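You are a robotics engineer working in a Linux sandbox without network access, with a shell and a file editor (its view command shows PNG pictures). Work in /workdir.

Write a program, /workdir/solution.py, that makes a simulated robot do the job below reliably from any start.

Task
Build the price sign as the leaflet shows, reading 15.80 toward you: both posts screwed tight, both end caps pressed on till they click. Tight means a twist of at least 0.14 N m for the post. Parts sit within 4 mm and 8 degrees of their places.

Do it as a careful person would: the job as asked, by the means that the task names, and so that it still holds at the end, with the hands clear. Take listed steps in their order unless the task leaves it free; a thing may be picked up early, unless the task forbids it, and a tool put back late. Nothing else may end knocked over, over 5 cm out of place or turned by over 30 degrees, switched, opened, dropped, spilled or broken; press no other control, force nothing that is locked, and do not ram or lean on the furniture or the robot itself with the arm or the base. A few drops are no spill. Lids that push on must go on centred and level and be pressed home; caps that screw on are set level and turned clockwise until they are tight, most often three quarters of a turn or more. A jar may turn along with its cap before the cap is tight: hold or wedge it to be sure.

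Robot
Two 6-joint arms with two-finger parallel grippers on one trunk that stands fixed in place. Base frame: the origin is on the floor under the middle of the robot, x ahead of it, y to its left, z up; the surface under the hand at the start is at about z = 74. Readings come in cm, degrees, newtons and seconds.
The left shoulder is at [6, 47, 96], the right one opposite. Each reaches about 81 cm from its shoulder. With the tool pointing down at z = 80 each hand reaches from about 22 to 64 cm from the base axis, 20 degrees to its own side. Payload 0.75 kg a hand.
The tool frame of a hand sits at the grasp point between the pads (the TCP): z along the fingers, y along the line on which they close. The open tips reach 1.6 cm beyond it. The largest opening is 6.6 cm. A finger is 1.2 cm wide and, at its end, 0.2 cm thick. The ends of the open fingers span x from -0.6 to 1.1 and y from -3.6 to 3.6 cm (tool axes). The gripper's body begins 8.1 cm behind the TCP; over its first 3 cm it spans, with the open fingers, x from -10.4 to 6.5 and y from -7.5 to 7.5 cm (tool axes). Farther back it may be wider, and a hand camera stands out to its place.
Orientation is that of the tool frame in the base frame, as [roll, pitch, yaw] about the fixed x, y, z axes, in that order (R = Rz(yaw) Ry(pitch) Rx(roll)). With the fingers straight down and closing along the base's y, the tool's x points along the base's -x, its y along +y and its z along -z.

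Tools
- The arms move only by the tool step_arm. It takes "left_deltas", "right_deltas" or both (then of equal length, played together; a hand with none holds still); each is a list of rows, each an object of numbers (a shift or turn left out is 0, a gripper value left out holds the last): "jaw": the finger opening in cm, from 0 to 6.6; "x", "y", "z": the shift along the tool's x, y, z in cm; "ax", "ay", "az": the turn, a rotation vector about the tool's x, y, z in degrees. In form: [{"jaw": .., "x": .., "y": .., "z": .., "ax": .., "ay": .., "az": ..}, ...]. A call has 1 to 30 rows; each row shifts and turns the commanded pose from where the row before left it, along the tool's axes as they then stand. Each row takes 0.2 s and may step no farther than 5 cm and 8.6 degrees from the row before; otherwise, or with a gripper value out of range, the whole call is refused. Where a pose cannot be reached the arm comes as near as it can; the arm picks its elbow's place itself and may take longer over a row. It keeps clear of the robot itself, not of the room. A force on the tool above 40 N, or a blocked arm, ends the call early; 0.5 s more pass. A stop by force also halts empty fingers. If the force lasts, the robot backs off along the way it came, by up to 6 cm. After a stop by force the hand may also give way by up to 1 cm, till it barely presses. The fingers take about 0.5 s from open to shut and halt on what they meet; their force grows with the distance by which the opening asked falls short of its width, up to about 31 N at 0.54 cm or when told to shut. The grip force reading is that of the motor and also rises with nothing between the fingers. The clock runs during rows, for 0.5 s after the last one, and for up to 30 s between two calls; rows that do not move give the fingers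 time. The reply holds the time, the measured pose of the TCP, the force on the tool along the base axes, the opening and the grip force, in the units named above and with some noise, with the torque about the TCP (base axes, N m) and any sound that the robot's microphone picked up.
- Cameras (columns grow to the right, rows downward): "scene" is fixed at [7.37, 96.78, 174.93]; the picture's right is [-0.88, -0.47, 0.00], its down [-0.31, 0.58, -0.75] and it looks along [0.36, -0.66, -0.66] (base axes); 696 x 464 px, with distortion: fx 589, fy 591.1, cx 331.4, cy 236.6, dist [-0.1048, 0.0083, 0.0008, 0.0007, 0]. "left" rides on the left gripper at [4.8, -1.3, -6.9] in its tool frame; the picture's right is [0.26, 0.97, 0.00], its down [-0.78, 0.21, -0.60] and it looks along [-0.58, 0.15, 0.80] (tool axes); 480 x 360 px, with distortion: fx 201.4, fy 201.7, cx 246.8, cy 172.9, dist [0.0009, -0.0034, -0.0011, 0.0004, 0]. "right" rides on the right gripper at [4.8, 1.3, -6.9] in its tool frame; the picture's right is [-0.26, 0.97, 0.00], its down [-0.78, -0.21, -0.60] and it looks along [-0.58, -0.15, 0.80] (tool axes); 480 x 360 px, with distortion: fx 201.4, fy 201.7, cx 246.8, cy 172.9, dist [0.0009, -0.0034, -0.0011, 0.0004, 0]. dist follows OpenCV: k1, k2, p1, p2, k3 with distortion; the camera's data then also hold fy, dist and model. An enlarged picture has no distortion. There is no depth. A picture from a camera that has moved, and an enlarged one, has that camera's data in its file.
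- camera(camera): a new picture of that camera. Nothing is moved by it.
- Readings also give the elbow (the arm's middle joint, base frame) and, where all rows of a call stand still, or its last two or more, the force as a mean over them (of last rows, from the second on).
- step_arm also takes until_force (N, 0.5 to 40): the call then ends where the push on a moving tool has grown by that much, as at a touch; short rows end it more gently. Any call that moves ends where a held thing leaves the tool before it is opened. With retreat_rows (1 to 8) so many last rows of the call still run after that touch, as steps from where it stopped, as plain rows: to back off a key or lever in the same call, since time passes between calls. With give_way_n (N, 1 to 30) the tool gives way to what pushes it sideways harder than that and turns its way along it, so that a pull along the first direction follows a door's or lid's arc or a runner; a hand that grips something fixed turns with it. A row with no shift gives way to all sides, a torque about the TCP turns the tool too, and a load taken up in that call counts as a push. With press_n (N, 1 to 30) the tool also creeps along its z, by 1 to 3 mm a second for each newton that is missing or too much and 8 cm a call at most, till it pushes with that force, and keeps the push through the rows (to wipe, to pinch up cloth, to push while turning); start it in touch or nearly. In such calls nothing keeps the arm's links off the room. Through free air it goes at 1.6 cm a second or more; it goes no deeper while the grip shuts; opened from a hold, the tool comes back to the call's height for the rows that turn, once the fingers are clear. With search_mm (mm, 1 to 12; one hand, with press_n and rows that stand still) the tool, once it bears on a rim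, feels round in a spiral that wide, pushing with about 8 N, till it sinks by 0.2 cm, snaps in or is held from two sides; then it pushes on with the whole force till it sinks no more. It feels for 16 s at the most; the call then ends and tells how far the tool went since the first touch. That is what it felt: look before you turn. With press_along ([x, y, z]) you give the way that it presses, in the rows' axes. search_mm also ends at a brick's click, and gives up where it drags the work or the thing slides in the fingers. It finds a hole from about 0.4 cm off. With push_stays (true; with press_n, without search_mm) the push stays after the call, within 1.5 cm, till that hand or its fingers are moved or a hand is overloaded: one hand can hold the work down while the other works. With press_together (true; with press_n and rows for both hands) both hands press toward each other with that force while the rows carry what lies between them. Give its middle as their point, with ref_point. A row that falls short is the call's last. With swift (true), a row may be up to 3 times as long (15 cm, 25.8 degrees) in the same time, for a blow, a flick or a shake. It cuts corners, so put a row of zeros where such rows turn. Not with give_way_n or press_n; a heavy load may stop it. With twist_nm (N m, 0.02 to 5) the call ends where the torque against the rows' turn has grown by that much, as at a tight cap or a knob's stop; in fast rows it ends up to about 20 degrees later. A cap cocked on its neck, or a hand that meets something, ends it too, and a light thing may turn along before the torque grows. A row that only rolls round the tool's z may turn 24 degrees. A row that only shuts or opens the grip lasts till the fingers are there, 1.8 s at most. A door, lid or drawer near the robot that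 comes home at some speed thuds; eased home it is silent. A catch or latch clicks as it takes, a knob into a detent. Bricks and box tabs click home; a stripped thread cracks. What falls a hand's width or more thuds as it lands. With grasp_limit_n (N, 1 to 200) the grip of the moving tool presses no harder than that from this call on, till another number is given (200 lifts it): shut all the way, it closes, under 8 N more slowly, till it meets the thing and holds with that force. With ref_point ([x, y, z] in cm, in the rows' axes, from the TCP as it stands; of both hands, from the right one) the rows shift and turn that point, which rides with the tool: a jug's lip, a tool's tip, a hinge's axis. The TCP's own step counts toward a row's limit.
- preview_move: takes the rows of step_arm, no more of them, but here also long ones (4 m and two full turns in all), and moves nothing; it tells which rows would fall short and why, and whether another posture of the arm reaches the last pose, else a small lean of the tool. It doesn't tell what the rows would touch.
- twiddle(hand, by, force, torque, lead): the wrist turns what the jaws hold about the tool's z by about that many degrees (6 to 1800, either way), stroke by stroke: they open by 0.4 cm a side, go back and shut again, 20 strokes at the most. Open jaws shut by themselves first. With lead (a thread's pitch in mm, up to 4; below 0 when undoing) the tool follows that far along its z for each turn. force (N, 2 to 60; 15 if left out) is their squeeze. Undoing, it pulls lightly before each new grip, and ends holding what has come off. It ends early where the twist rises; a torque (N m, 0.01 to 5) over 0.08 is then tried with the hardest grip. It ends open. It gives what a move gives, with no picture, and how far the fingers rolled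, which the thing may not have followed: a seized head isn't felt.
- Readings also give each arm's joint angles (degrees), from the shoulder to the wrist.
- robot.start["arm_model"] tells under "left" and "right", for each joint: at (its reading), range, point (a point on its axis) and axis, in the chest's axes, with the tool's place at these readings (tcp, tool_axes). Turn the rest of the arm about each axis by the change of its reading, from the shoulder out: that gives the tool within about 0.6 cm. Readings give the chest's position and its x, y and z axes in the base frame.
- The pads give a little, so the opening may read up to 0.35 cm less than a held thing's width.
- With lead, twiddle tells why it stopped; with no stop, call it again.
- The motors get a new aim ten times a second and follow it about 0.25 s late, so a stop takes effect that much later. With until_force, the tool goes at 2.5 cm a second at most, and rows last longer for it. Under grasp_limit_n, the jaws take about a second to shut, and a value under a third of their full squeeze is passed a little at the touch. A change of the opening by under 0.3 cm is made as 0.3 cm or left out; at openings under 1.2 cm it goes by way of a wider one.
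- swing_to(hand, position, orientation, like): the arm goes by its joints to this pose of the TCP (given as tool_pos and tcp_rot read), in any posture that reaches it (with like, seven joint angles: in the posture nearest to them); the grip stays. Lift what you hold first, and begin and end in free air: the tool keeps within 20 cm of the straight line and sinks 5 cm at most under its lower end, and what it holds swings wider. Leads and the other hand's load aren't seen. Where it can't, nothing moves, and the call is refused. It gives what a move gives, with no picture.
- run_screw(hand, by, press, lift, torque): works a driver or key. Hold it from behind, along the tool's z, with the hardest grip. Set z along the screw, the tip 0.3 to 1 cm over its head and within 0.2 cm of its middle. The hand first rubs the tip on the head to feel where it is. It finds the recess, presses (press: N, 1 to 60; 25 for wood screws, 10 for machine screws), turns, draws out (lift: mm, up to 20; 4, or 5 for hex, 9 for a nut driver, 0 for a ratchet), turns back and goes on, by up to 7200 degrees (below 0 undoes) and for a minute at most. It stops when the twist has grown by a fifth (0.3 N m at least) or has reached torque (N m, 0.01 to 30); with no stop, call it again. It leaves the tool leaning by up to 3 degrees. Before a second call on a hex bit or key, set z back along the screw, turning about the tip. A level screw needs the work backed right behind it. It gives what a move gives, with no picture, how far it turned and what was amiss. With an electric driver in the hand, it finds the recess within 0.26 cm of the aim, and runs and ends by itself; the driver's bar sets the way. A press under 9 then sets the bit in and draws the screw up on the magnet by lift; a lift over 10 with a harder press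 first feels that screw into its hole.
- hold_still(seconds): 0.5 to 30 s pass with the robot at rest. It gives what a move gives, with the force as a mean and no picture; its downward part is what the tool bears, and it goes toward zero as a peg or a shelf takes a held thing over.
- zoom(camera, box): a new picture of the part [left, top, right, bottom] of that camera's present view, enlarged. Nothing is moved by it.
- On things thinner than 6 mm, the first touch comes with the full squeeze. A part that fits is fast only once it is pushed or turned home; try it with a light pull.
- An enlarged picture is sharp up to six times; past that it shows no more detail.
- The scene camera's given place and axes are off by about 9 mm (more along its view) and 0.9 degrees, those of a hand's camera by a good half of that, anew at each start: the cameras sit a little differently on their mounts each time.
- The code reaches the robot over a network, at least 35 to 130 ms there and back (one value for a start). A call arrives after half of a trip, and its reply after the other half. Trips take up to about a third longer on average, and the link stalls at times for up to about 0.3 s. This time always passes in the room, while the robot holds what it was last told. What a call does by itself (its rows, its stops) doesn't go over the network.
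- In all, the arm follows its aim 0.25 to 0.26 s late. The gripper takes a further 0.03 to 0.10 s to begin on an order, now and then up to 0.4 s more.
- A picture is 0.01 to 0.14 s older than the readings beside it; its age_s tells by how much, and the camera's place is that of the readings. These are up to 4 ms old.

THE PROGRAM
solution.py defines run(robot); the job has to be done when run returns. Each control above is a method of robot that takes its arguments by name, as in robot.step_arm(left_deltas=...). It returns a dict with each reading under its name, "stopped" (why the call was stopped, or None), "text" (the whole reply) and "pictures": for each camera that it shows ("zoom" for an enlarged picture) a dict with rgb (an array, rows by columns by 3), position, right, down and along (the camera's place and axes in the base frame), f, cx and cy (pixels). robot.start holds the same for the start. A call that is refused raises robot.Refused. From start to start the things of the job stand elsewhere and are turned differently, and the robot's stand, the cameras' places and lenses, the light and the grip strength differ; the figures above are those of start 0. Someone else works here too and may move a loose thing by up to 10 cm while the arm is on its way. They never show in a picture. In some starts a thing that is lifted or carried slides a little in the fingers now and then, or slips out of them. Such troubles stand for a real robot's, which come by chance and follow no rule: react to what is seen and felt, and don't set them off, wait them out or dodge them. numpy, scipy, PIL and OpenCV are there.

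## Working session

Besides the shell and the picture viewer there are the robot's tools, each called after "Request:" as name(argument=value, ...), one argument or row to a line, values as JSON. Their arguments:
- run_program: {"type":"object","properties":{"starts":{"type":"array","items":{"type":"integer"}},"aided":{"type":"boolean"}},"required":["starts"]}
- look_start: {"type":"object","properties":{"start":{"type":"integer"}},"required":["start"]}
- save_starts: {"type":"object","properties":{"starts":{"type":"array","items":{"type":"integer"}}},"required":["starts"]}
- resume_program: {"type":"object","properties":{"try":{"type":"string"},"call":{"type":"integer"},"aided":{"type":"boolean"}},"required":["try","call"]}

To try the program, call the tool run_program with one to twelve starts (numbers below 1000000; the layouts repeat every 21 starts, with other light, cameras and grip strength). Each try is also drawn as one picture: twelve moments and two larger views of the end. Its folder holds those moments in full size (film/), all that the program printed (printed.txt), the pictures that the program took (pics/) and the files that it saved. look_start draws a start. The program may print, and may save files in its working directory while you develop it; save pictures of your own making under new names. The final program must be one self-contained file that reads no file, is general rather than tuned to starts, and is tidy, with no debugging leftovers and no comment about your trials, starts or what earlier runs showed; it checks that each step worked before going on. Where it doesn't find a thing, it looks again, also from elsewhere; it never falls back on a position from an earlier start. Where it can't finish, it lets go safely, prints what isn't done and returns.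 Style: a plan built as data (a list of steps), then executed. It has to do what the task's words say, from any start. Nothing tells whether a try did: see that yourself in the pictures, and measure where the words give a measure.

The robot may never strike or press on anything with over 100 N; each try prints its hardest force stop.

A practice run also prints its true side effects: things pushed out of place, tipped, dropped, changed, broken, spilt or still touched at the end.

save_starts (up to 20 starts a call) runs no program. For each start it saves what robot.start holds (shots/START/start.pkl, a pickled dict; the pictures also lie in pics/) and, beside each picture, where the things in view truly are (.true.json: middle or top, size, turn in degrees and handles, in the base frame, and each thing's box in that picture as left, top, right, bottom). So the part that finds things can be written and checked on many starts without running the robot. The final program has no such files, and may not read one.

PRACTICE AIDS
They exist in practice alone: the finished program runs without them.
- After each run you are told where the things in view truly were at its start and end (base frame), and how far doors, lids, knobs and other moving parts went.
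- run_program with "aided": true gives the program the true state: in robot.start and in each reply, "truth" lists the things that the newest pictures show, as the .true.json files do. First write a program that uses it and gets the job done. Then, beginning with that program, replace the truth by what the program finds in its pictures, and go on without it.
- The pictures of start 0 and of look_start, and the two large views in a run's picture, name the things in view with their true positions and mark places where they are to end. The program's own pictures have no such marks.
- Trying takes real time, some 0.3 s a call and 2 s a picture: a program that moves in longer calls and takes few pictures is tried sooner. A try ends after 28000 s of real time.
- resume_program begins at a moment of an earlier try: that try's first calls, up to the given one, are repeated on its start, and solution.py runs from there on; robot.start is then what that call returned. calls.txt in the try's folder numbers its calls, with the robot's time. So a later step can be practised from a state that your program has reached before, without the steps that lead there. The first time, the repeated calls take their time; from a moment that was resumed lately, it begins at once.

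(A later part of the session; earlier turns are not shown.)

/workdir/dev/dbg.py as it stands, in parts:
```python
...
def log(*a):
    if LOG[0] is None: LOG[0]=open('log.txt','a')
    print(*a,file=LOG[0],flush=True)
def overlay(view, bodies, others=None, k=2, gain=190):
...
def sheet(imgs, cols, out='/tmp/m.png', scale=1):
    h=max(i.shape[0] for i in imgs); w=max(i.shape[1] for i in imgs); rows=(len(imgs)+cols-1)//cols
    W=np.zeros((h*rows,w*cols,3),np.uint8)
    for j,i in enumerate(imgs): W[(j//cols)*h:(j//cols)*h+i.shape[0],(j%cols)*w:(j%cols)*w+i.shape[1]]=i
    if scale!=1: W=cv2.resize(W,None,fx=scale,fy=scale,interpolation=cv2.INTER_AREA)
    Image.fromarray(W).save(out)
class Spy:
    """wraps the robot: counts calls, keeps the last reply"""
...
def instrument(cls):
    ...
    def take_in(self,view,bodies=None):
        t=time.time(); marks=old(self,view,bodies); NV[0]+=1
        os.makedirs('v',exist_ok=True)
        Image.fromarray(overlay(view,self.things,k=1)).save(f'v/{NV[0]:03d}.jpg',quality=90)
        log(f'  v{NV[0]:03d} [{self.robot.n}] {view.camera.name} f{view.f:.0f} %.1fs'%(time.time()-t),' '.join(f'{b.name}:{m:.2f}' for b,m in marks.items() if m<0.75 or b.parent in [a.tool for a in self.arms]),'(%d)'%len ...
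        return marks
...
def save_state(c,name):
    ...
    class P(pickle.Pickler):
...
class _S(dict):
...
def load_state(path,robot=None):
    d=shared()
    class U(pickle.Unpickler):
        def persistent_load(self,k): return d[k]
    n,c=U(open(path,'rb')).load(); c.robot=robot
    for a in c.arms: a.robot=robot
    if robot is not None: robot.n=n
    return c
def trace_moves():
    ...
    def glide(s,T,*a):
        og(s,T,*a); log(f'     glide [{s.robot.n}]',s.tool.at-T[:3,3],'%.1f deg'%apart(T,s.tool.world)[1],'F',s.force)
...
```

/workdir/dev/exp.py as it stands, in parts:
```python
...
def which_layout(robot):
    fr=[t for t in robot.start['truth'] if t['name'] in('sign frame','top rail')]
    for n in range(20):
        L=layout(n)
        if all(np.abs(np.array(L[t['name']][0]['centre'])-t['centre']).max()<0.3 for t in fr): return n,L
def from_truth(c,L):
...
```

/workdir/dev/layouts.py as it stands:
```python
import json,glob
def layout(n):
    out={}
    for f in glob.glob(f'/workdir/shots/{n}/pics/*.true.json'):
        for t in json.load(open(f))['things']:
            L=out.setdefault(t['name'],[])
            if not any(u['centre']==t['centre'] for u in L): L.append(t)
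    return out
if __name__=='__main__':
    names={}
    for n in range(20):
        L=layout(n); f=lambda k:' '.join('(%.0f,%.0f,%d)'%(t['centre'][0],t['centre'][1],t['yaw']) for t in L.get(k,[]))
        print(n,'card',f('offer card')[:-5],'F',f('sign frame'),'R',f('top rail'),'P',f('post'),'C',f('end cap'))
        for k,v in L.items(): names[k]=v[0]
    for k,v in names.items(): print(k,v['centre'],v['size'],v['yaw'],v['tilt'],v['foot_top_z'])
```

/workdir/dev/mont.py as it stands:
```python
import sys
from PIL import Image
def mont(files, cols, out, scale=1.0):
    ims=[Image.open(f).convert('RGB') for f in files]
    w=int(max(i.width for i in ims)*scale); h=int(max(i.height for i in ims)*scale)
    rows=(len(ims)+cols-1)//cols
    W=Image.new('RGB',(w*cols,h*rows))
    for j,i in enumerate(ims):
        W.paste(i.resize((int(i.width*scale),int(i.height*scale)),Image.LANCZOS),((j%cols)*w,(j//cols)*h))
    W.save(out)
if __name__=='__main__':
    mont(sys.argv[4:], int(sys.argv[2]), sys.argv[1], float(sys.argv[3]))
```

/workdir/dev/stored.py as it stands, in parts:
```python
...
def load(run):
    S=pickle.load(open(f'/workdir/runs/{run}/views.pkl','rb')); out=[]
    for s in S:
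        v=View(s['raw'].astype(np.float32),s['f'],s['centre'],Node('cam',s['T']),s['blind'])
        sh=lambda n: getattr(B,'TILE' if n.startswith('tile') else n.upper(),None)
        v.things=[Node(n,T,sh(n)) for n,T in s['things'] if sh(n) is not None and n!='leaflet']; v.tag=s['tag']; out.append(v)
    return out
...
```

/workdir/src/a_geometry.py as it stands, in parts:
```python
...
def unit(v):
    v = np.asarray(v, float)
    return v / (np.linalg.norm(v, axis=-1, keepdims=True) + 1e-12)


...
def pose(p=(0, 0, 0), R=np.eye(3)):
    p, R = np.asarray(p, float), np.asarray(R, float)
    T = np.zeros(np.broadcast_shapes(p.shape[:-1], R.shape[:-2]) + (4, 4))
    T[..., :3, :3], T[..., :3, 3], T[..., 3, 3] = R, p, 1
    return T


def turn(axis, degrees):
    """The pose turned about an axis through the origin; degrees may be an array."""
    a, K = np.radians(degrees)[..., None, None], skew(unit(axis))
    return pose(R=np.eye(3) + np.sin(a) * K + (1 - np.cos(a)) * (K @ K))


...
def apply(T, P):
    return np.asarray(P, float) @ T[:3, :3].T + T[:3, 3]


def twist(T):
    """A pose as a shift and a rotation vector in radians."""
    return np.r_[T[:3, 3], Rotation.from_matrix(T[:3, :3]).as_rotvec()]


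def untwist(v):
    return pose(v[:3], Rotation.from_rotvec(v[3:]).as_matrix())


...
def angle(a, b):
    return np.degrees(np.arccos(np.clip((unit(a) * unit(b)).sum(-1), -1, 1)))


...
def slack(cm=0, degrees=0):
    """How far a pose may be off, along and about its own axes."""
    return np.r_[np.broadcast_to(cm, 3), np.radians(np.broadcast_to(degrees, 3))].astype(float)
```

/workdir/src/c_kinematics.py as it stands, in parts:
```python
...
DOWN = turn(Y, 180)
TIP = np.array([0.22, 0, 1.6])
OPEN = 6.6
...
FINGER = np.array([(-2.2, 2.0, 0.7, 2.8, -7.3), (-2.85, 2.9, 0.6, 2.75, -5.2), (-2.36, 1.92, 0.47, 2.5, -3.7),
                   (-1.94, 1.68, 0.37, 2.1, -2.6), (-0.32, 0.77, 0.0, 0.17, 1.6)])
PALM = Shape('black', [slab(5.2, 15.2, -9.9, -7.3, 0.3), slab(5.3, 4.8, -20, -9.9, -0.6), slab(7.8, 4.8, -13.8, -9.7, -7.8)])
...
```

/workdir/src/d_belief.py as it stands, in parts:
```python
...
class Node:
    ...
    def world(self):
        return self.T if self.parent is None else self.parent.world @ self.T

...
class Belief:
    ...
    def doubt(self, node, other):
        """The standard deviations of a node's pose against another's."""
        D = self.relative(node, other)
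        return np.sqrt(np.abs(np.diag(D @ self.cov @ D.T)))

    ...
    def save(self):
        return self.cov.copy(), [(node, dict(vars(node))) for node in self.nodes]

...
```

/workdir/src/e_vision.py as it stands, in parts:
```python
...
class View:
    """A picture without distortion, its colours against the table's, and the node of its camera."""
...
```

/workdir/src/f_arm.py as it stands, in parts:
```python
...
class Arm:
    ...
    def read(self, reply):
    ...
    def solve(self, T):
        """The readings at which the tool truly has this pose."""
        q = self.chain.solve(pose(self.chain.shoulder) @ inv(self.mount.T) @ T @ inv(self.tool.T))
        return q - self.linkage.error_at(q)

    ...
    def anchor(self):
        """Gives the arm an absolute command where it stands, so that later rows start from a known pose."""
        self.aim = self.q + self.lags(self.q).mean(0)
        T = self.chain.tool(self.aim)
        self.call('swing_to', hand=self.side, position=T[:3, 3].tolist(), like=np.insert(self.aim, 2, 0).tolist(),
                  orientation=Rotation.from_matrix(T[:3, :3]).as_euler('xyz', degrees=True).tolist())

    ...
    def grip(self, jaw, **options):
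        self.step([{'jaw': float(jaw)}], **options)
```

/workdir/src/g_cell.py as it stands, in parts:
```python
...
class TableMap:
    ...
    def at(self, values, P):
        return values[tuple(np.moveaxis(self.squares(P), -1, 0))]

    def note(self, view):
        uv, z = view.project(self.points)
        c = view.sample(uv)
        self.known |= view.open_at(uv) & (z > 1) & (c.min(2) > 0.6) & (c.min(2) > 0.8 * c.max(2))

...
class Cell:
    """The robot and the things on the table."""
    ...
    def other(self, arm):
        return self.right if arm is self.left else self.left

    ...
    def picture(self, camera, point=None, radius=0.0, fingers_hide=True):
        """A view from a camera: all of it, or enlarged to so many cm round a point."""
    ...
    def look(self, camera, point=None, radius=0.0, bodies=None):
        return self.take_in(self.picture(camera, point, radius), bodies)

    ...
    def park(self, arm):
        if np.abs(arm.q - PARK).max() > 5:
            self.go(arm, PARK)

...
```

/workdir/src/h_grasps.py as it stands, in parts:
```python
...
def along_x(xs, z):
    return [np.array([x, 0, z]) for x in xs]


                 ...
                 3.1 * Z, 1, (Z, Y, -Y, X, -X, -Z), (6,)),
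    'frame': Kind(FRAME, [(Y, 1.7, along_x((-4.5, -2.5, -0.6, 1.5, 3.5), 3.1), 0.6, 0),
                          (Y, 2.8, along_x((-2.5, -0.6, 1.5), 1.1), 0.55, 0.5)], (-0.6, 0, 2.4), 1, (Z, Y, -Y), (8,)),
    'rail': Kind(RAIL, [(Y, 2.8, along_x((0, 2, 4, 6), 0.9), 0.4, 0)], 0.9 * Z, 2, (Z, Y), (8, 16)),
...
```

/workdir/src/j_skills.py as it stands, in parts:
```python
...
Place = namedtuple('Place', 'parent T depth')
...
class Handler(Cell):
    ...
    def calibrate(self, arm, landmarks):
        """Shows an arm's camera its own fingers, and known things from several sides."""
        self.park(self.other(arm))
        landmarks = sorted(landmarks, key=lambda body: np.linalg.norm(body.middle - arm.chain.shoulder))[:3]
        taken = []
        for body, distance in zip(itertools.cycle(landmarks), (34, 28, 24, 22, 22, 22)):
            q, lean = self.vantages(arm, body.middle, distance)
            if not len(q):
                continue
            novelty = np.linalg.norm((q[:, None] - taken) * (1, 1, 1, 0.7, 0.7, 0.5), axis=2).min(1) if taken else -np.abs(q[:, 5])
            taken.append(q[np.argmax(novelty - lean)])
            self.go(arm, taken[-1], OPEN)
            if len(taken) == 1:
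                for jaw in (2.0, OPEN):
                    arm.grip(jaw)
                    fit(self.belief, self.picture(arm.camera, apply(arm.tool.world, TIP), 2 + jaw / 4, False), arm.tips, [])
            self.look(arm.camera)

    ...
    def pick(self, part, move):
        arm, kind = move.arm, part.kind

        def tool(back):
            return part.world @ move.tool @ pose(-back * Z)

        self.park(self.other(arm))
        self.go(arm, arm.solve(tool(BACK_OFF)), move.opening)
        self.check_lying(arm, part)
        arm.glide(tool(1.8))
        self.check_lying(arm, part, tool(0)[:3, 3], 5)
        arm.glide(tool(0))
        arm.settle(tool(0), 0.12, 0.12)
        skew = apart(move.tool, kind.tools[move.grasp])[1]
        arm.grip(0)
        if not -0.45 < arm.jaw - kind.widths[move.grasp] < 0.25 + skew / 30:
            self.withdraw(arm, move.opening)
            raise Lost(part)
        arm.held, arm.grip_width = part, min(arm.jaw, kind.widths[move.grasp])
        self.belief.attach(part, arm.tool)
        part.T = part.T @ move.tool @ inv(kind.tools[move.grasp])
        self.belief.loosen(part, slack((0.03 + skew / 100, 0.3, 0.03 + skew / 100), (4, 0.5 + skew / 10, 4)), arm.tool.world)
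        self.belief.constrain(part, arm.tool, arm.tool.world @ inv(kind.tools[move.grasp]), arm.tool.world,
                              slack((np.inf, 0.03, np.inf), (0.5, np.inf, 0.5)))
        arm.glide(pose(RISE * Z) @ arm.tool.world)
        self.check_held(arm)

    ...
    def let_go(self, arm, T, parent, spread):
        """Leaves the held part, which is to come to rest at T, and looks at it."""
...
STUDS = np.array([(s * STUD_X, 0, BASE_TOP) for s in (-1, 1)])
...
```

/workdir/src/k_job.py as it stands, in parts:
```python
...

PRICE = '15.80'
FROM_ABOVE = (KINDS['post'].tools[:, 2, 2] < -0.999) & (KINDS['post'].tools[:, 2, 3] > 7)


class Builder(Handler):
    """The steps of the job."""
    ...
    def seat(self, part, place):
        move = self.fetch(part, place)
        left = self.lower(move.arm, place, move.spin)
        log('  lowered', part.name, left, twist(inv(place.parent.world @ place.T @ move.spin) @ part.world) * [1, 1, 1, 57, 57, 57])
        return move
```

Request:
resume_program(
  try="014_start10",
  call=133,
)

```text
start 10: the program ran to its end; ended at 315 s after 2 calls; force stops 0; side effects: ps frame is still touched; picture: runs/015_start10/film.png
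truly, at the start (base frame, cm): sign frame middle [50.5, -24.9, 79.5], turned -88.0 degrees; figure one tile middle [51.5, 26.9, 77.6], turned -90.0 degrees; figure five tile middle [58.5, 37.7, 77.6], turned -90.0 degrees; point tile middle [51.5, 32.3, 77.6], turned -90.0 degrees; figure eight tile middle [51.5, 43.1, 77.6], turned -90.0 degrees; figure zero tile middle [58.5, 43.1, 77.6], turned -90.0 degrees; top rail middle [58.1, -25.3, 75.4], turned 100.0 degrees; offer card middle [64.0, -25.0, 78.1], turned -90.0 degrees; post middle [32.4, 17.3, 75.2], turned 114.0 degrees; post middle [38.1, -9.6, 75.2], turned 55.0 degrees; end cap middle [44.2, 8.7, 75.1], turned 26.0 degrees; end cap middle [47.3, -5.0, 75.1], turned 51.0 degrees; sign base middle [60.0, 5.0, 75.2], turned -90.0 degrees
truly, at the end (base frame, cm): sign frame middle [50.4, -24.9, 79.6], turned -88.0 degrees; figure one tile middle [51.5, 26.9, 77.6], turned -90.0 degrees; figure five tile middle [58.5, 37.7, 77.6], turned -90.0 degrees; point tile middle [51.5, 32.3, 77.6], turned -90.0 degrees; figure eight tile middle [51.5, 43.1, 77.6], turned -90.0 degrees; figure zero tile middle [58.5, 43.1, 77.6], turned -90.0 degrees; top rail middle [58.1, -25.3, 75.4], turned 100.0 degrees; offer card middle [64.0, -25.0, 78.1], turned -90.0 degrees; post middle [39.0, 48.4, 78.8], turned -95.0 degrees; post middle [34.7, -21.6, 78.8], turned -61.0 degrees; end cap middle [34.9, 35.3, 75.1], turned -168.0 degrees; end cap middle [36.8, -51.2, 75.1], turned -117.0 degrees; sign base middle [60.0, 5.0, 75.2], turned -90.0 degrees
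time_s: 313.3
left_tool_pos: [14.99, 62.51, 99.6]
left_tcp_rot: [179.9, 14.7, -119.9]
left_ft_force: [1.5, 2.5, 1.0]
left_mean force: [1.51, 1.69, -0.25]
left_torque: [0.02, -0.01, -0.03]
left_gripper_width: 4.21
left_finger_force: 0.1
left_joint angles: [-59.6, -45.1, 0.0, 139.8, -0.3, 70.6, 0.5]
left_elbow: [-2.59, 32.3, 121.4]
right_tool_pos: [50.43, -24.63, 77.91]
right_tcp_rot: [-176.4, -3.3, 85.9]
right_ft_force: [5.2, 2.9, -1.5]
right_mean force: [3.49, 1.86, -3.1]
right_torque: [-0.21, 0.29, 0.1]
right_gripper_width: 2.76
right_finger_force: 23.8
right_joint angles: [24.9, 43.2, 0.0, 79.0, 5.4, 59.5, 116.0]
right_elbow: [28.6, -36.5, 113.8]
right joints allow a turn about the tool's z of: [60.0, -290.0]
chest position: [0.0, 0.01, 96.0]
chest axes: [[1.0, 0.0, 0.0], [0.0, 1.0, 0.0], [0.0, 0.0, 1.0]]
2.76 24.7
```

```bash
cd /workdir; ls runs | tail -2; ls runs/015*/pics | tail -3
```

```text
014_start10
015_start10
165_zoom.json
165_zoom.png
```

View /workdir/runs/015_start10/pics/165_zoom.png

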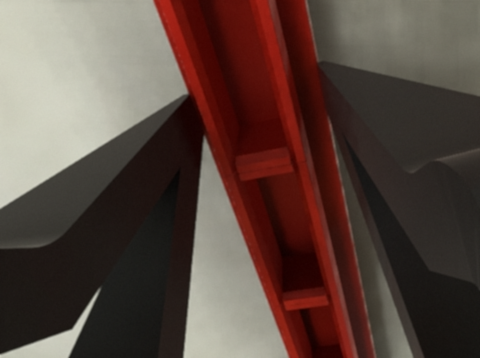

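```bash
cd /workdir/runs/014_start10 && ls -la --time-style=full-iso . | awk '{print $7,$9}' | cut -c1-8,19-; ls pics/*.png | sed 's/.*_//' | sort | uniq -c; ls -l --time-style=full-iso v | awk 'NR%6==2{print $7,$9}' | cut -c1-8,19-; ls -l --time-style=full-iso pics | awk 'NR%16==2{print $7,$9}' | cut -c1-8,19-; awk 'NR%10==1' calls.txt
```

```text
 
17:20:20 .
17:21:05 ..
17:17:25 calibrated.pkl
00:00:00 calls.txt
17:20:20 film
00:00:00 film.png
17:20:08 log.txt
17:20:03 pics
17:20:08 printed.txt
17:16:19 solution.py
17:20:03 v
      1 left.png
      1 right.png
      1 scene.png
     43 zoom.png
17:16:27 001.jpg
17:16:56 007.jpg
17:17:25 013.jpg
17:17:53 019.jpg
17:18:21 025.jpg
17:19:02 031.jpg
17:19:46 037.jpg
00:00:00 000_left.json
00:00:00 020_zoom.json
00:00:00 049_zoom.json
00:00:00 081_zoom.json
00:00:00 113_zoom.json
00:00:00 141_zoom.json
1 0.9 s swing_to
11 19.6 s zoom
21 57.3 s step_arm
31 79.2 s zoom
41 108.7 s zoom
51 142.7 s step_arm
61 156.8 s zoom
71 179.2 s step_arm
81 194.4 s zoom
91 222.6 s zoom
101 237.2 s step_arm
111 280.9 s step_arm
121 294.9 s step_arm
131 311.4 s step_arm
```

```bash
cd /workdir && cat > solution.py <<'EOF'
import sys; sys.path.insert(0,'/workdir/dev')
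from exp import *
from k_job import *
def run(robot):
    robot=Spy(robot); instrument(Cell)
    c=load_state('/workdir/runs/014_start10/calibrated.pkl',robot)
    for arm,p,ref in ((c.right,np.array([44.,-22,TABLE]),c.frame),(c.left,np.array([43.,32,TABLE]),c.rack)):
        c.park(c.other(arm))
        log(arm.side,'cam',twist(arm.camera.T),'doubt',c.belief.doubt(arm.camera,arm.tool),'qerr',arm.linkage.errors,'mount',arm.mount.at)
        for roll in (90,180):
            T=lambda h: pose(p+h*Z)@turn(Z,roll)@DOWN@pose(-TIP)
            c.go(arm,arm.solve(T(8)),0.9); c.look(arm.camera); arm.glide(T(2)); c.look(arm.camera)
            for h in (0.9,0.6,0.3,0.0,-0.3,-0.6,-0.9):
                arm.glide(T(h)); log('  h',h,'tip',apply(arm.tool.world,TIP)[2]-TABLE,arm.force,arm.jaw)
            arm.glide(T(5))
        for jaw in (0.0,2.0,4.0,6.6):
            arm.grip(jaw); v=c.picture(arm.camera,apply(arm.tool.world,TIP),2+jaw/4,False)
            Image.fromarray(overlay(v,arm.fingers,k=1)).save(f'tips_{arm.side}{jaw}.png')
            pickle.dump((v.raw.astype(np.float16),v.f,v.centre,arm.jaw,arm.camera.T),open(f'tips_{arm.side}{jaw}.pkl','wb'))
EOF
```

```text
(no output)
```

Request:
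resume_program(
  try="014_start10",
  call=45,
)

```text
start 10: the program ran to its end; ended at 216 s after 67 calls; force stops 0; side effects: none; picture: runs/016_start10/film.png
truly, at the start (base frame, cm): sign frame middle [50.5, -24.9, 79.5], turned -88.0 degrees; figure one tile middle [51.5, 26.9, 77.6], turned -90.0 degrees; figure five tile middle [58.5, 37.7, 77.6], turned -90.0 degrees; point tile middle [51.5, 32.3, 77.6], turned -90.0 degrees; figure eight tile middle [51.5, 43.1, 77.6], turned -90.0 degrees; figure zero tile middle [58.5, 43.1, 77.6], turned -90.0 degrees; top rail middle [58.1, -25.3, 75.4], turned 100.0 degrees; offer card middle [64.0, -25.0, 78.1], turned -90.0 degrees; post middle [32.4, 17.3, 75.2], turned 114.0 degrees; post middle [38.1, -9.6, 75.2], turned 55.0 degrees; end cap middle [44.2, 8.7, 75.1], turned 26.0 degrees; end cap middle [47.3, -5.0, 75.1], turned 51.0 degrees; sign base middle [60.0, 5.0, 75.2], turned -90.0 degrees
truly, at the end (base frame, cm): sign frame middle [50.5, -24.9, 79.5], turned -88.0 degrees; figure one tile middle [51.5, 26.9, 77.6], turned -90.0 degrees; figure five tile middle [58.5, 37.7, 77.6], turned -90.0 degrees; point tile middle [51.5, 32.3, 77.6], turned -90.0 degrees; figure eight tile middle [51.5, 43.1, 77.6], turned -90.0 degrees; figure zero tile middle [58.5, 43.1, 77.6], turned -90.0 degrees; top rail middle [58.1, -25.3, 75.4], turned 100.0 degrees; offer card middle [64.0, -25.0, 78.1], turned -90.0 degrees; post middle [32.4, 17.3, 75.2], turned 114.0 degrees; post middle [38.1, -9.6, 75.2], turned 55.0 degrees; end cap middle [44.2, 8.7, 75.1], turned 26.0 degrees; end cap middle [47.3, -5.0, 75.1], turned 51.0 degrees; figure three tile middle [51.5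, 37.7, 77.6], turned -90.0 degrees; figure six tile middle [58.5, 32.3, 77.6], turned -90.0 degrees; figure nine tile middle [58.5, 26.9, 77.6], turned -90.0 degrees; sign base middle [60.0, 5.0, 75.2], turned -90.0 degrees
```

```bash
cd /workdir/runs/016*; grep -v '  v0' log.txt | cut -c1-220; rm -f /tmp/m.png; python3 ../../dev/mont.py /tmp/m.png 3 0.9 tips_right0.0.png tips_right2.0.png tips_right6.6.png tips_left0.0.png tips_left2.0.png tips_left6.6.png
```

```text
right cam [ 4.83  1.18 -7.33 -0.44 -0.57  1.76] doubt [0.03 0.02 0.04 0.   0.   0.  ] qerr [ 1.47 -0.72  1.59 -4.68 -2.08 -2.    0.    0.05 -0.09  0.    0.04  0.  ] mount [  5.68 -46.83  96.44]
  h 0.9 tip 0.7625299883988106 [-2.9 -1.8  5.5] 0.94
  h 0.6 tip 0.5140049959265411 [-3.5 -2.6  6.1] 0.94
  h 0.3 tip 0.4946839059797412 [-1.  -1.4 13.7] 0.85
  h 0.0 tip 0.46697873680366797 [-3.  -2.3 16. ] 0.83
  h -0.3 tip 0.4654488983471623 [-7.5 -4.4 20.1] 0.78
  h -0.6 tip 0.45750514863040337 [-5.8 -5.1 26.1] 0.76
  h -0.9 tip 0.44757306628689264 [-8.7 -8.2 29.7] 0.76
  h 0.9 tip 0.9766277850244052 [-1.3  0.6  4.4] 0.94
  h 0.6 tip 0.6292463786903397 [3.2 1.7 5.1] 0.94
  h 0.3 tip 0.5097876247320556 [ 0.8 -1.7  8.6] 0.92
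  h 0.0 tip 0.502131171279629 [-13.8  -7.7  12.3] 0.87
  h -0.3 tip 0.49195599549011604 [-16.   -8.8  18.2] 0.83
  h -0.6 tip 0.4713909192278152 [-18.1 -10.3  22.7] 0.78
  h -0.9 tip 0.46689981186904106 [-17.4 -10.2  30. ] 0.81
left cam [ 4.75 -1.73 -7.   -0.54 -0.41  1.27] doubt [0.03 0.02 0.03 0.   0.   0.  ] qerr [-0.55  0.35  0.16  2.17 -1.21  0.23  0.   -0.03 -0.04  0.   -0.02  0.  ] mount [ 5.5  47.31 96.22]
  h 0.9 tip 1.0189174033098993 [ 4.9 -3.   5.5] 0.92
  h 0.6 tip 0.6734283973526658 [-10.1   3.2   5.3] 0.92
  h 0.3 tip 0.3739062636955026 [ 1.4 -0.7  4.5] 0.92
  h 0.0 tip 0.17084885260646843 [-8.   2.5  5.6] 0.94
  h -0.3 tip 0.17103714404481707 [-9.9  4.8 10.8] 0.99
  h -0.6 tip 0.16165469293039791 [-0.8  1.7 18.3] 1.01
  h -0.9 tip 0.16404134354095845 [-17.3   7.9  25.5] 1.15
  h 0.9 tip 0.9200231903785863 [-1.   0.7  4.5] 0.92
  h 0.6 tip 0.5800168692893806 [-10.4   5.1   5.2] 0.92
  h 0.3 tip 0.2804829169447203 [ 1.6 -0.5  4.5] 0.92
  h 0.0 tip 0.21024184266414636 [-10.8   4.9  10.5] 0.87
  h -0.3 tip 0.2003159116045481 [-9.4  4.8 18.3] 0.87
  h -0.6 tip 0.20237652548513552 [-11.9   5.5  22.8] 0.87
  h -0.9 tip 0.19241494477398646 [-14.4   6.   30.2] 0.87
```

View /tmp/m.png

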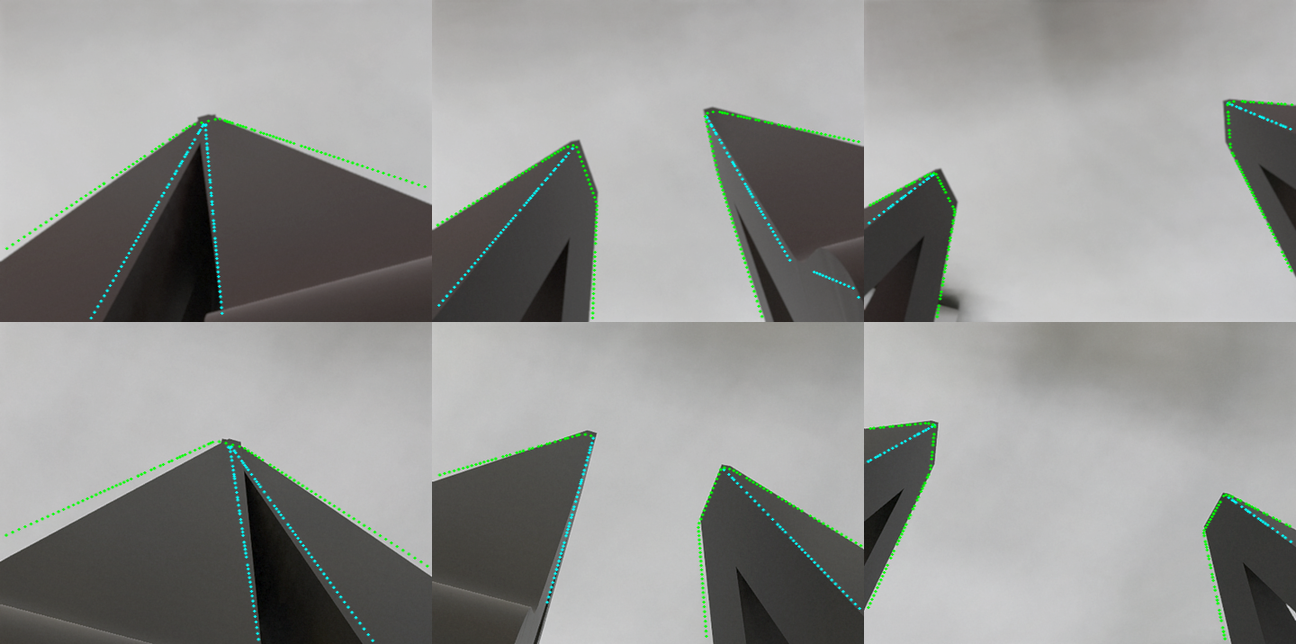

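```bash
cd /workdir/dev && cat > t_tip.py <<'EOF'
from dbg import *
import glob
from scipy.optimize import least_squares
D=[]
for side in ('right','left'):
    for j in (0.0,2.0,4.0,6.6):
        raw,f,c,jaw,T=pickle.load(open(f'/workdir/runs/016_start10/tips_{side}{j}.pkl','rb')); D.append((side,raw.astype(np.float32),f,c,jaw,T))
print([round(d[4],2) for d in D],[round(d[2]) for d in D])
r=pickle.load(open('/workdir/shots/10/start.pkl','rb'))
class F: start=r
c=Cell(F); NOM={a.side:a.camera.T for a in c.arms}; CAM={s:[d[5] for d in D if d[0]==s][-1] for s in NOM}
# vertices (x,u,z): A tip +x inner, B tip +x outer, C tip -x inner ; upper ones at z=-0.6
def edges(p):
    xa,xc,ub,ua,zc, xa2,ua2,xb2,ub2,xc2,uc2,xb=p
    A=np.array([xa,ua,1.6]);B=np.array([xb,ub,1.6]);C=np.array([xc,ua,zc])
    return [(B,np.array([xb2,ub2,-0.6]),1),(A,np.array([xa2,ua2,-0.6]),0),(A,C,1),(C,np.array([xc2,uc2,-0.6]),1),(A,B,1)]
p0=np.array([0.77,-0.32,0.17,0,1.6, 1.25,0.19,1.25,1.18,-1.17,0.19,0.77])
def cams(x): return {s:NOM[s]@untwist(x[12+6*i:18+6*i]) for i,s in enumerate(('right','left'))}
x=np.r_[p0,twist(inv(NOM['right'])@CAM['right']),twist(inv(NOM['left'])@CAM['left'])]
def proj(T,f,c,P): C=apply(inv(T),P); return f*C[:,:2]/C[:,2:]+c
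def pts(x,k,s,e,t):
    side,raw,f,c,jaw,_=D[k]; a,b,_=edges(x[:12])[e]; P=a+t[:,None]*(b-a); P[:,1]=s*(P[:,1]+jaw/2); return proj(cams(x)[side],f,c,P)
for it,reach in enumerate((12,8,4,3,3)):
    obs=[]
    for k,(side,raw,f,c,jaw,_) in enumerate(D):
        g=cv2.GaussianBlur(raw.mean(2)**0.6,(0,0),0.8); ey=cams(x)[side][1,3]
        for s in(-1,1):
            inner_vis=s*(jaw/2-s*ey)*s>0.3 and jaw>1
            for e in range(5):
                if e in(2,3) and not inner_vis: continue
                if e==1 and inner_vis: continue
                if e==1 and jaw<1: continue
                t=np.linspace(0.12,0.88,12) if e!=4 else np.array([0.4,0.5,0.6])
                uv=pts(x,k,s,e,t); tg=unit(pts(x,k,s,e,t+0.01)-uv); n=tg[:,::-1]*(1,-1)
                o=np.arange(-reach-1,reach+1.01,0.25); S=(uv[:,None]+o[:,None]*n[:,None]).astype(np.float32)
                v=cv2.remap(g,S[...,0],S[...,1],cv2.INTER_CUBIC); d=np.abs(v[:,8:]-v[:,:-8]); i=d.argmax(1)
                for m in range(len(t)):
                    if d[m,i[m]]>0.1 and 0<i[m]<d.shape[1]-1 and 3<uv[m,0]<476 and 3<uv[m,1]<356:
                        w=np.clip(d[m]-0.7*d[m,i[m]],0,9); obs.append((k,s,e,t[m],uv[m]+(w@o[4:-4])/w.sum()*n[m],n[m]))
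    groups={}
    for o in obs: groups.setdefault(o[:3],[]).append(o[3:])
    G=[(key,np.array([a[0] for a in v]),np.array([a[1] for a in v]),np.array([a[2] for a in v])) for key,v in groups.items()]
    def res(x,prior=True):
        r=np.concatenate([((pts(x,*key,t)-uv)*n).sum(1) for key,t,uv,n in G])/0.3
        return np.r_[r,(x[:12]-p0)/np.array([.02,.2,.2,.2,.02,.5,.5,.5,.5,.5,.5,.2]),x[12:]/np.tile(slack(0.5,0.5),2)] if prior else r*0.3
    x=least_squares(res,x,loss='soft_l1').x; r=res(x,False); print(len(r),'rms',r.std().round(2),np.median(np.abs(r)).round(2))
print(x[:12].round(3)); 
for s in NOM: print(s,cams(x)[s][:3,3],'was',CAM[s][:3,3],'rot',np.degrees(twist(inv(NOM[s])@cams(x)[s])[3:]),'was',np.degrees(twist(inv(NOM[s])@CAM[s])[3:]))
i=0
for key,t,uv,n in G:
    if np.abs(r[i:i+len(t)]).max()>0.9: print(key,r[i:i+len(t)].round(1))
    i+=len(t)
ims=[]
for k in (1,3,5,6):
    side,raw,f,c,jaw,_=D[k]; im=np.clip(raw**0.6*220,0,255).astype(np.uint8)
    for s in(-1,1):
        for e in range(5):
            for u in pts(x,k,s,e,np.linspace(0,1,12 if e!=4 else 2)): cv2.circle(im,tuple((u*8).round().astype(int)),8,(0,255,0),-1,cv2.LINE_AA,3)
    ims.append(im[60:300])
sheet(ims,2,scale=1.3)
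EOF
rm -f /tmp/m.png; python3 t_tip.py
```

```text
[0.0, 2.0, 4.0, 6.6, 0.0, 2.0, 4.0, 6.6] [901, 721, 601, 494, 880, 705, 587, 482]
466 rms 1.14 0.25
474 rms 1.14 0.21
472 rms 1.13 0.21
434 rms 0.62 0.18
433 rms 0.53 0.16
[ 0.77  0.53 -0.01 -0.01  1.62 -0.75  0.23  1.79  0.95 -0.45  0.2   1.55]
left [ 4.68 -1.82 -7.53] was [ 4.75 -1.73 -7.02] rot [5.17 1.69 0.48] was [0.23 0.25 0.09]
right [ 4.82  1.29 -8.04] was [ 4.83  1.18 -7.36] rot [ 5.12 -1.42 -1.1 ] was [ 0.45  0.11 -0.31]
(0, 1, 0) [-1.   0.3  0.3  0.4  0.3  0.3  0.2  0.3  0.4  0.2  0.1  0.3]
(1, -1, 4) [1.1 0.7 0.4]
(1, 1, 0) [-1.7 -2.4 -2.4 -2.5 -2.4 -2.4 -2.5 -2.5 -2.5]
(1, 1, 1) [-0.5  0.7  1.4  1.1  0.9  0.7  0.3  0.2 -0.1 -0.4 -0.6 -0.8]
(2, 1, 0) [-0.8 -0.8 -0.9 -0.9 -0.9 -0.9 -0.8 -0.9 -0.8 -0.9 -0.9 -0.8]
(4, -1, 0) [ 1.3  1.2 -0.1 -0.1 -0.1 -0.1 -0.1  0.  -0.  -0.  -0.1 -0.1]
(5, -1, 0) [1.9]
(6, -1, 0) [1.1 1.3 1.4 1.4 1.3 1.3 1.4 1.3 1.3 1.3 1.3 1.2]
(6, -1, 1) [ 0.4 -1.6 -1.3 -1.  -0.6 -0.2  0.1  0.4  0.8]
```

View /tmp/m.png

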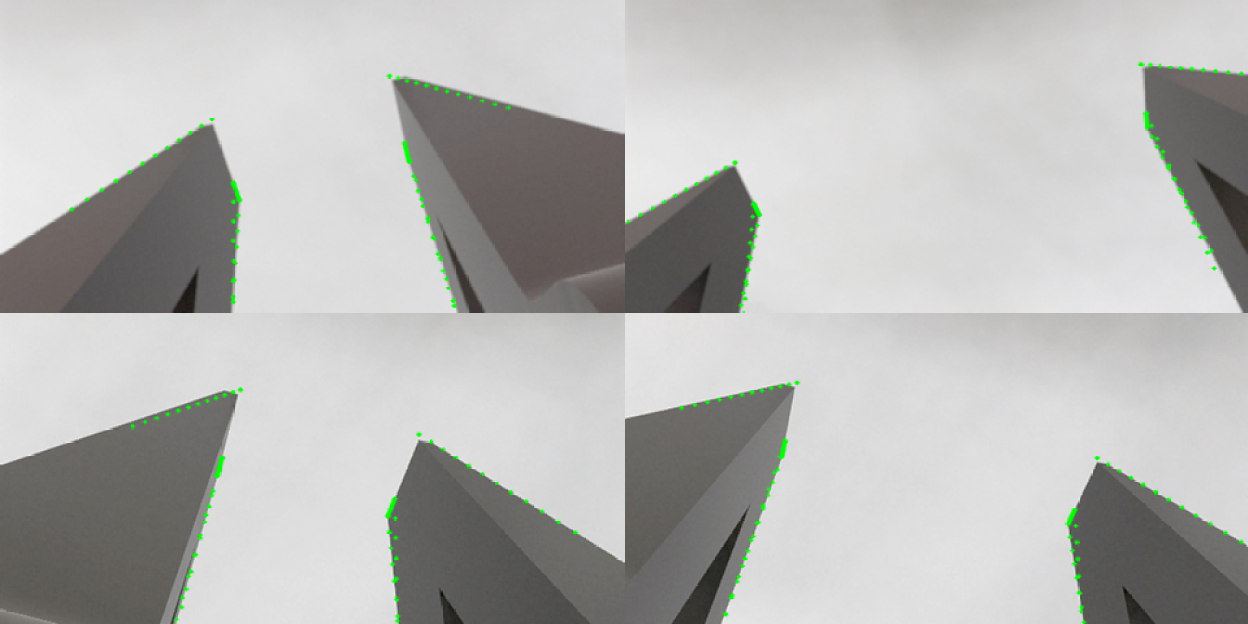

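```bash
cd /workdir/dev && cat > t_tip2.py <<'EOF'
from dbg import *
from scipy.optimize import least_squares
D=[]
for side in ('right','left'):
    for j in (2.0,4.0,6.6):
        raw,f,c,jaw,T=pickle.load(open(f'/workdir/runs/016_start10/tips_{side}{j}.pkl','rb')); D.append((side,raw.astype(np.float32),f,c,jaw,T))
OBS=[]
for side,raw,f,c,jaw,T in D:
    g=cv2.resize(cv2.GaussianBlur(raw.mean(2),(0,0),0.6),None,fx=4,fy=4,interpolation=cv2.INTER_CUBIC)
    m=(g<0.62*cv2.dilate(g,np.ones((41,41)))+0.0)|(g<0.35)
    m=cv2.morphologyEx(m.astype(np.uint8),cv2.MORPH_OPEN,np.ones((3,3)))
    cs=sorted(cv2.findContours(m,cv2.RETR_EXTERNAL,cv2.CHAIN_APPROX_NONE)[0],key=cv2.contourArea)[-2:]
    for cc in sorted(cs,key=lambda k:k[:,0,0].mean()):
        p=(cv2.approxPolyDP(cc,3.0,True)[:,0]+0.5)/4-0.5
        i=p[:,1].argmin(); p=np.roll(p,3-i,0)[:7]
        # intersect rays with plane z=1.6 using the earlier camera estimate
        d=np.c_[(p-c)/f,np.ones(len(p))]@T[:3,:3].T; P=T[:3,3]+d*((1.6-T[2,3])/d[:,2:])
        print(side,jaw,' '.join('(%.1f,%.1f|%.2f,%.2f)'%(*a,b[0],abs(b[1])-jaw/2) for a,b in zip(p,P) if abs(a[1]-p[3,1])<90))
EOF
python3 t_tip2.py
```

```text
right 2.0 (183.6,213.1|-0.11,-0.08) (162.9,155.4|0.83,-0.07) (153.4,157.1|0.84,0.06)
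right 2.0 (479.4,162.4|-0.36,2.24) (313.9,119.1|0.83,0.17) (310.1,118.9|0.85,0.12) (302.4,121.1|0.84,0.01) (301.6,122.9|0.82,-0.00) (315.1,185.6|-0.15,-0.01)
right 4.0 (140.1,218.9|-0.11,-0.11) (120.6,172.4|0.83,-0.11) (112.1,173.9|0.84,0.03) (-0.4,240.4|0.10,2.48)
right 4.0 (479.4,135.1|0.01,1.89) (361.6,114.1|0.83,0.12) (352.4,116.1|0.84,-0.03) (351.9,118.1|0.81,-0.04) (359.6,170.1|-0.13,-0.04)
right 6.6 (103.4,223.6|-0.09,-0.17) (84.4,187.1|0.84,-0.15) (78.4,188.4|0.85,-0.02) (-0.4,231.1|0.30,2.11)
right 6.6 (402.1,158.9|-0.16,-0.08) (479.4,116.9|0.36,1.38) (409.6,110.1|0.82,0.12) (400.1,111.4|0.84,-0.06) (398.9,112.6|0.82,-0.08)
left 2.0 (182.4,124.1|0.82,-0.03) (180.9,122.4|0.84,-0.01) (174.9,120.6|0.84,0.08) (170.4,120.4|0.83,0.13) (-0.4,177.1|-0.59,2.23)
left 2.0 (331.9,160.1|0.82,0.14) (321.9,158.1|0.81,-0.01) (297.9,216.6|-0.16,-0.02)
left 4.0 (120.6,171.9|-0.15,-0.05) (130.4,117.4|0.83,-0.04) (121.1,114.9|0.84,0.11) (-0.4,141.9|-0.11,1.91)
left 4.0 (479.4,239.4|0.12,2.52) (372.9,177.4|0.81,0.14) (363.6,175.4|0.80,-0.03) (341.1,222.1|-0.16,-0.03)
left 6.6 (77.6,157.6|-0.14,-0.07) (81.9,111.6|0.83,-0.06) (73.6,109.1|0.84,0.09) (-0.4,118.1|0.32,1.41)
left 6.6 (479.4,230.6|0.30,2.17) (407.9,192.1|0.79,0.17) (398.6,189.6|0.80,-0.05) (377.6,226.1|-0.16,-0.06)
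```

```bash
cd /workdir/dev && cat > t_tip3.py <<'EOF'
from dbg import *
from scipy.optimize import least_squares
D={}
for side in ('right','left'):
    for j in (0.0,2.0,4.0,6.6): D[side,j]=pickle.load(open(f'/workdir/runs/016_start10/tips_{side}{j}.pkl','rb'))
r=pickle.load(open('/workdir/shots/10/start.pkl','rb'))
class F: start=r
c=Cell(F); NOM={a.side:a.camera.T for a in c.arms}
# side, jaw, finger sign, A, B, C, far point on outer edge
O=[('right',2.0,-1,(162.9,155.4),(153.4,157.1),(183.6,213.1),None),('right',2.0,1,(302.0,121.5),(312.5,119.0),(315.1,185.6),(479.4,162.4)),
('right',4.0,-1,(120.6,172.4),(112.1,173.9),(140.1,218.9),(-0.4,240.4)),('right',4.0,1,(352.0,116.3),(361.6,114.1),(359.6,170.1),(479.4,135.1)),
('right',6.6,-1,(84.4,187.1),(78.0,188.4),(103.4,223.6),(-0.4,231.1)),('right',6.6,1,(399.2,111.7),(409.6,110.1),(402.1,158.9),(479.4,116.9)),
('left',2.0,-1,(182.0,122.8),(171.5,120.4),None,(-0.4,177.1)),('left',2.0,1,(321.9,158.1),(331.9,160.1),(297.9,216.6),None),
('left',4.0,-1,(130.4,117.4),(121.1,114.9),(120.6,171.9),(-0.4,141.9)),('left',4.0,1,(363.6,175.4),(372.9,177.4),(341.1,222.1),(479.4,239.4)),
('left',6.6,-1,(81.9,111.6),(73.6,109.1),(77.6,157.6),(-0.4,118.1)),('left',6.6,1,(398.6,189.6),(407.9,192.1),(377.6,226.1),(479.4,230.6))]
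def cams(x): return {s:NOM[s]@untwist(x[8+6*i:14+6*i]) for i,s in enumerate(('right','left'))}
def pr(x,side,j,s,P):
    _,f,c,jaw,_=D[side,j]; P=np.array(P,float).reshape(-1,3); P[:,1]=s*(P[:,1]+jaw/2); C=apply(inv(cams(x)[side]),P); return f*C[:,:2]/C[:,2:]+c
def res(x):
    ua,ub,xc,uc,zc,xb2,ub2,xa=x[:8]; r=[]
    for side,j,s,A,B,C,Fa in O:
        p=pr(x,side,j,s,[(xa,ua,1.6),(xa,ub,1.6),(xc,uc,zc),(xb2,ub2,-0.6)])
        r+=list(p[0]-A)+list((p[1]-B)*0.5)+(list(p[2]-C) if C else [])
        if Fa: d=unit(p[3]-p[1]); e=np.array(Fa)-p[1]; r.append(d[0]*e[1]-d[1]*e[0])
    return np.r_[np.array(r)/0.5,(xa-0.8)/0.01,(zc-1.6)/0.1,x[8:]/np.tile(slack(0.5,0.5),2)]
x=np.r_[0,0.15,-0.2,0,1.6,1.25,1.18,0.8,np.zeros(12)]
x=least_squares(res,x).x; print(x[:8].round(3),'rms',res(x)[:-14].std()*0.5)
for s in NOM: print(s,cams(x)[s][:3,3],'was',D[s,2.0][4][:3,3],'rot',np.degrees(twist(inv(NOM[s])@cams(x)[s])[3:]))
# inner edges: fit direction from A and from C by the gradient along the projected line
def score(P0,P1,keys):
    tot=0
    for side,j,s in keys:
        g=G[side,j]; t=np.linspace(0.25,1,25)[:,None]; uv=pr(x,side,j,s,P0+t*(P1-P0)); n=unit(uv[-1]-uv[0])[::-1]*(1,-1)
        S=(uv[:,None]+np.array([-1.2,1.2])[:,None]*n).astype(np.float32); v=cv2.remap(g,S[...,0],S[...,1],cv2.INTER_CUBIC); tot+=np.sqrt(abs((v[:,0]-v[:,1]).mean()))
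    return tot
G={k:cv2.GaussianBlur(v[0].astype(np.float32).mean(2)**0.5,(0,0),0.8) for k,v in D.items()}
keys=[(o[0],o[1],o[2]) for o in O]
for name,P0,xs in (('A',np.array([x[7],x[0],1.6]),np.arange(0.6,1.9,0.025)),('C',x[2:5],np.arange(-1.6,-0.1,0.025))):
    b=sorted(((score(P0,np.array([a,u,-0.6]),keys),a,u) for a in xs for u in np.arange(-0.06,0.34,0.015)),reverse=True)[:3]; print(name,np.round(b,3))
pickle.dump((x,cams(x)),open('/tmp/tip.pkl','wb'))
EOF
python3 t_tip3.py
```

```text
[-0.    0.15 -0.18 -0.01  1.58  1.25  1.13  0.8 ] rms 0.3828380627680324
left [ 4.83 -1.77 -7.14] was [ 4.75 -1.73 -7.02] rot [-0.1   0.28 -0.2 ]
right [ 5.    1.23 -7.63] was [ 4.83  1.18 -7.36] rot [-0.02 -0.02 -0.48]
A [[3.78 1.57 0.2 ]
 [3.78 1.57 0.18]
 [3.74 1.62 0.04]]
C [[ 7.18 -0.93  0.2 ]
 [ 7.12 -0.95  0.21]
 [ 7.09 -0.97  0.21]]
```

```bash
cd /workdir && head -2 runs/016*/calls.txt; tail -1 runs/016*/calls.txt; python3 - <<'EOF'
p='src/c_kinematics.py'; s=open(p).read()
s=s.replace("(-1.94, 1.68, 0.37, 2.1, -2.6), (-0.32, 0.77, 0.0, 0.17, 1.6)])","(-1.8, 1.68, 0.37, 2.1, -2.6), (-0.93, 1.25, 0.2, 1.13, -0.6), (-0.18, 0.8, 0.0, 0.15, 1.6)])")
s=s.replace("TIP = np.array([0.22, 0, 1.6])","TIP = np.array([0.3, 0, 1.6])")
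open(p,'w').write(s)
EOF
cd dev; cat > t_tip4.py <<'EOF'
from dbg import *
x,good=pickle.load(open('/tmp/tip.pkl','rb'))
r=pickle.load(open('/workdir/shots/10/start.pkl','rb'))
class F: start=r
for jaws in ((6.6,),(4.0,6.6),(6.6,4.0),(2.0,6.6)):
    c=Cell(F)
    for arm in c.arms:
        for j in jaws:
            raw,f,ce,jaw,T=pickle.load(open(f'/workdir/runs/016_start10/tips_{arm.side}{j}.pkl','rb'))
            for s,a,b in zip((-1,1),arm.fingers,arm.tips): a.T=b.T=pose(s*jaw/2*Y)
            m=fit(c.belief,View(raw.astype(np.float32),f,ce,arm.camera),arm.tips,[])
        print(jaws,arm.side,np.round(list(m.values()),2),'tip err',apply(arm.camera.T@inv(good[arm.side]),TIP)-TIP,'sd',c.belief.doubt(arm.tips[0],arm.camera)[:3])
EOF
python3 t_tip4.py
```

```text
1 0.9 s swing_to
2 1.7 s swing_to
112 215.8 s zoom
(6.6,) left [0.91 0.73] tip err [ 0.01  0.   -0.01] sd [0.02 0.02 0.05]
(6.6,) right [0.69 0.92] tip err [ 0.    0.01 -0.  ] sd [0.02 0.02 0.04]
(4.0, 6.6) left [0.91 0.73] tip err [ 0.01 -0.   -0.02] sd [0.02 0.01 0.04]
(4.0, 6.6) right [0.69 0.92] tip err [ 0.01  0.01 -0.01] sd [0.01 0.01 0.03]
(6.6, 4.0) left [0.64 0.67] tip err [ 0.01 -0.   -0.02] sd [0.02 0.01 0.03]
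(6.6, 4.0) right [0.65 0.63] tip err [ 0.01  0.01 -0.01] sd [0.01 0.01 0.03]
(2.0, 6.6) left [0.91 0.71] tip err [ 0.01 -0.   -0.03] sd [0.02 0.01 0.04]
(2.0, 6.6) right [0.69 0.92] tip err [ 0.01  0.01 -0.01] sd [0.02 0.01 0.03]
```

```bash
cd /workdir && python3 - <<'EOF'
p='src/h_grasps.py'; s=open(p).read()
s=s.replace('''[(Y, 1.7, along_x((-4.5, -2.5, -0.6, 1.5, 3.5), 3.1), 0.6, 0),
                          (Y, 2.8, along_x((-2.5, -0.6, 1.5), 1.1), 0.55, 0.5)]''','''[(Y, 2.8, along_x((-4.5, -2.5, -0.6, 1.5, 3.5), 1.2), 0.55, 0)]''')
open(p,'w').write(s)
p='src/j_skills.py'; s=open(p).read()
s=s.replace("for jaw in (2.0, OPEN):","for jaw in (4.0, OPEN):")
s=s.replace("        arm.grip(0)\n        if not -0.45","        arm.grip(0)\n        log('   jaw', arm.jaw, kind.widths[move.grasp], 'lean', angle(arm.tool.world[:3, 2], -Z), 'skew', skew)\n        if not -0.45")
open(p,'w').write(s)
p='src/k_job.py'; s=open(p).read()
s=s.replace('''PRICE = '15.80'
''','''PRICE = '15.80'
Step = namedtuple('Step', 'title action arguments')
''')
s+='''
    def plan(self):
        base, frame = self.base, self.frame
        posts = [(part, Place(base, pose(stud), 1.3)) for part, stud in zip(self.posts, STUDS)]
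        caps = [(part, Place(frame, pose((s * PIN_X, 0, UPRIGHT_TOP + RAIL_TOP)), 1.3)) for part, s in zip(self.caps, (-1, 1))]
        tiles = [(self.tiles[sign], Place(frame, pose((x, 0, BEAM_TOP)), 2.0)) for sign, x in zip(PRICE, SLOT_X)]
        framing = frame, Place(base, pose((BASE_TOP + POST_TOP) * Z), 1.6)
        railing = self.rail, Place(frame, pose(UPRIGHT_TOP * Z), 2.7)
        offer = self.card, Place(frame, pose((UPRIGHT_TOP + RAIL_TOP) * Z), 1.4)
        return ([Step(f'make the {part.name} ready', self.make_ready, (part, place.T if place.parent is base else framing[1].T @ place.T))
                 for part, place in caps + posts + [framing, railing]]
                + [Step('draw the base within reach', self.draw_base, ())]
                + [Step('screw a post tight', self.screw, job) for job in posts]
                + [Step(f'seat the {job[0].name}', self.insert, job) for job in [framing, *tiles, railing]]
                + [Step('press an end cap on', self.press_on, job) for job in caps]
                + [Step('seat the offer card', self.insert, offer)])

    def insert(self, part, place):
        move = self.seat(part, place)
        self.let_go(move.arm, place.parent.world @ place.T @ move.spin, place.parent, slack((0.05, 0.03, 0.01), (0.5, 0.1, 0.3)))

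    def screw(self, part, place):
        move = self.seat(part, place)
        raise SystemExit

    def press_on(self, part, place):
        move = self.seat(part, place)
        raise SystemExit
'''
open(p,'w').write(s)
EOF
cat > dev/drive.py <<'EOF'
from exp import *
from k_job import *
import glob, traceback
def begin(robot):
    c=Builder(robot); n,L=which_layout(robot); from_truth(c,L)
    c.things.remove(c.leaflet)
    for arm in c.arms: arm.anchor()
    for arm in c.arms: c.park(arm)
    v=c.picture(c.scene); c.take_in(v); c.table.note(v)
    for arm in c.arms: c.calibrate(arm,[c.base,c.rack,c.frame,c.rail]); log('qerr',arm.linkage.errors,'cam',arm.camera.T[:3,3])
    c.posts.sort(key=lambda p:-p.at[1]); c.caps.sort(key=lambda p:-p.at[1])
    return c
def drive(robot,state=None,until=99,trace=True):
    robot=Spy(robot); instrument(Cell)
    if trace: trace_moves()
    if state: c=load_state(glob.glob('/workdir/runs/%s*/%s.pkl'%state)[0],robot)
    else: c=begin(robot); c.k=0; save_state(c,'s0')
    try:
        for step in c.plan()[c.k:until]:
            log('##',c.k,step.title); step.action(*step.arguments); c.k+=1; save_state(c,f's{c.k}')
    except SystemExit: save_state(c,'exit')
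    except Trouble: log(traceback.format_exc()[-500:]); save_state(c,'exit')
    return c
EOF
cat > solution.py <<'EOF'
import sys; sys.path.insert(0,'/workdir/dev')
from drive import *
def run(robot): drive(robot)
EOF
```

```text
(no output)
```

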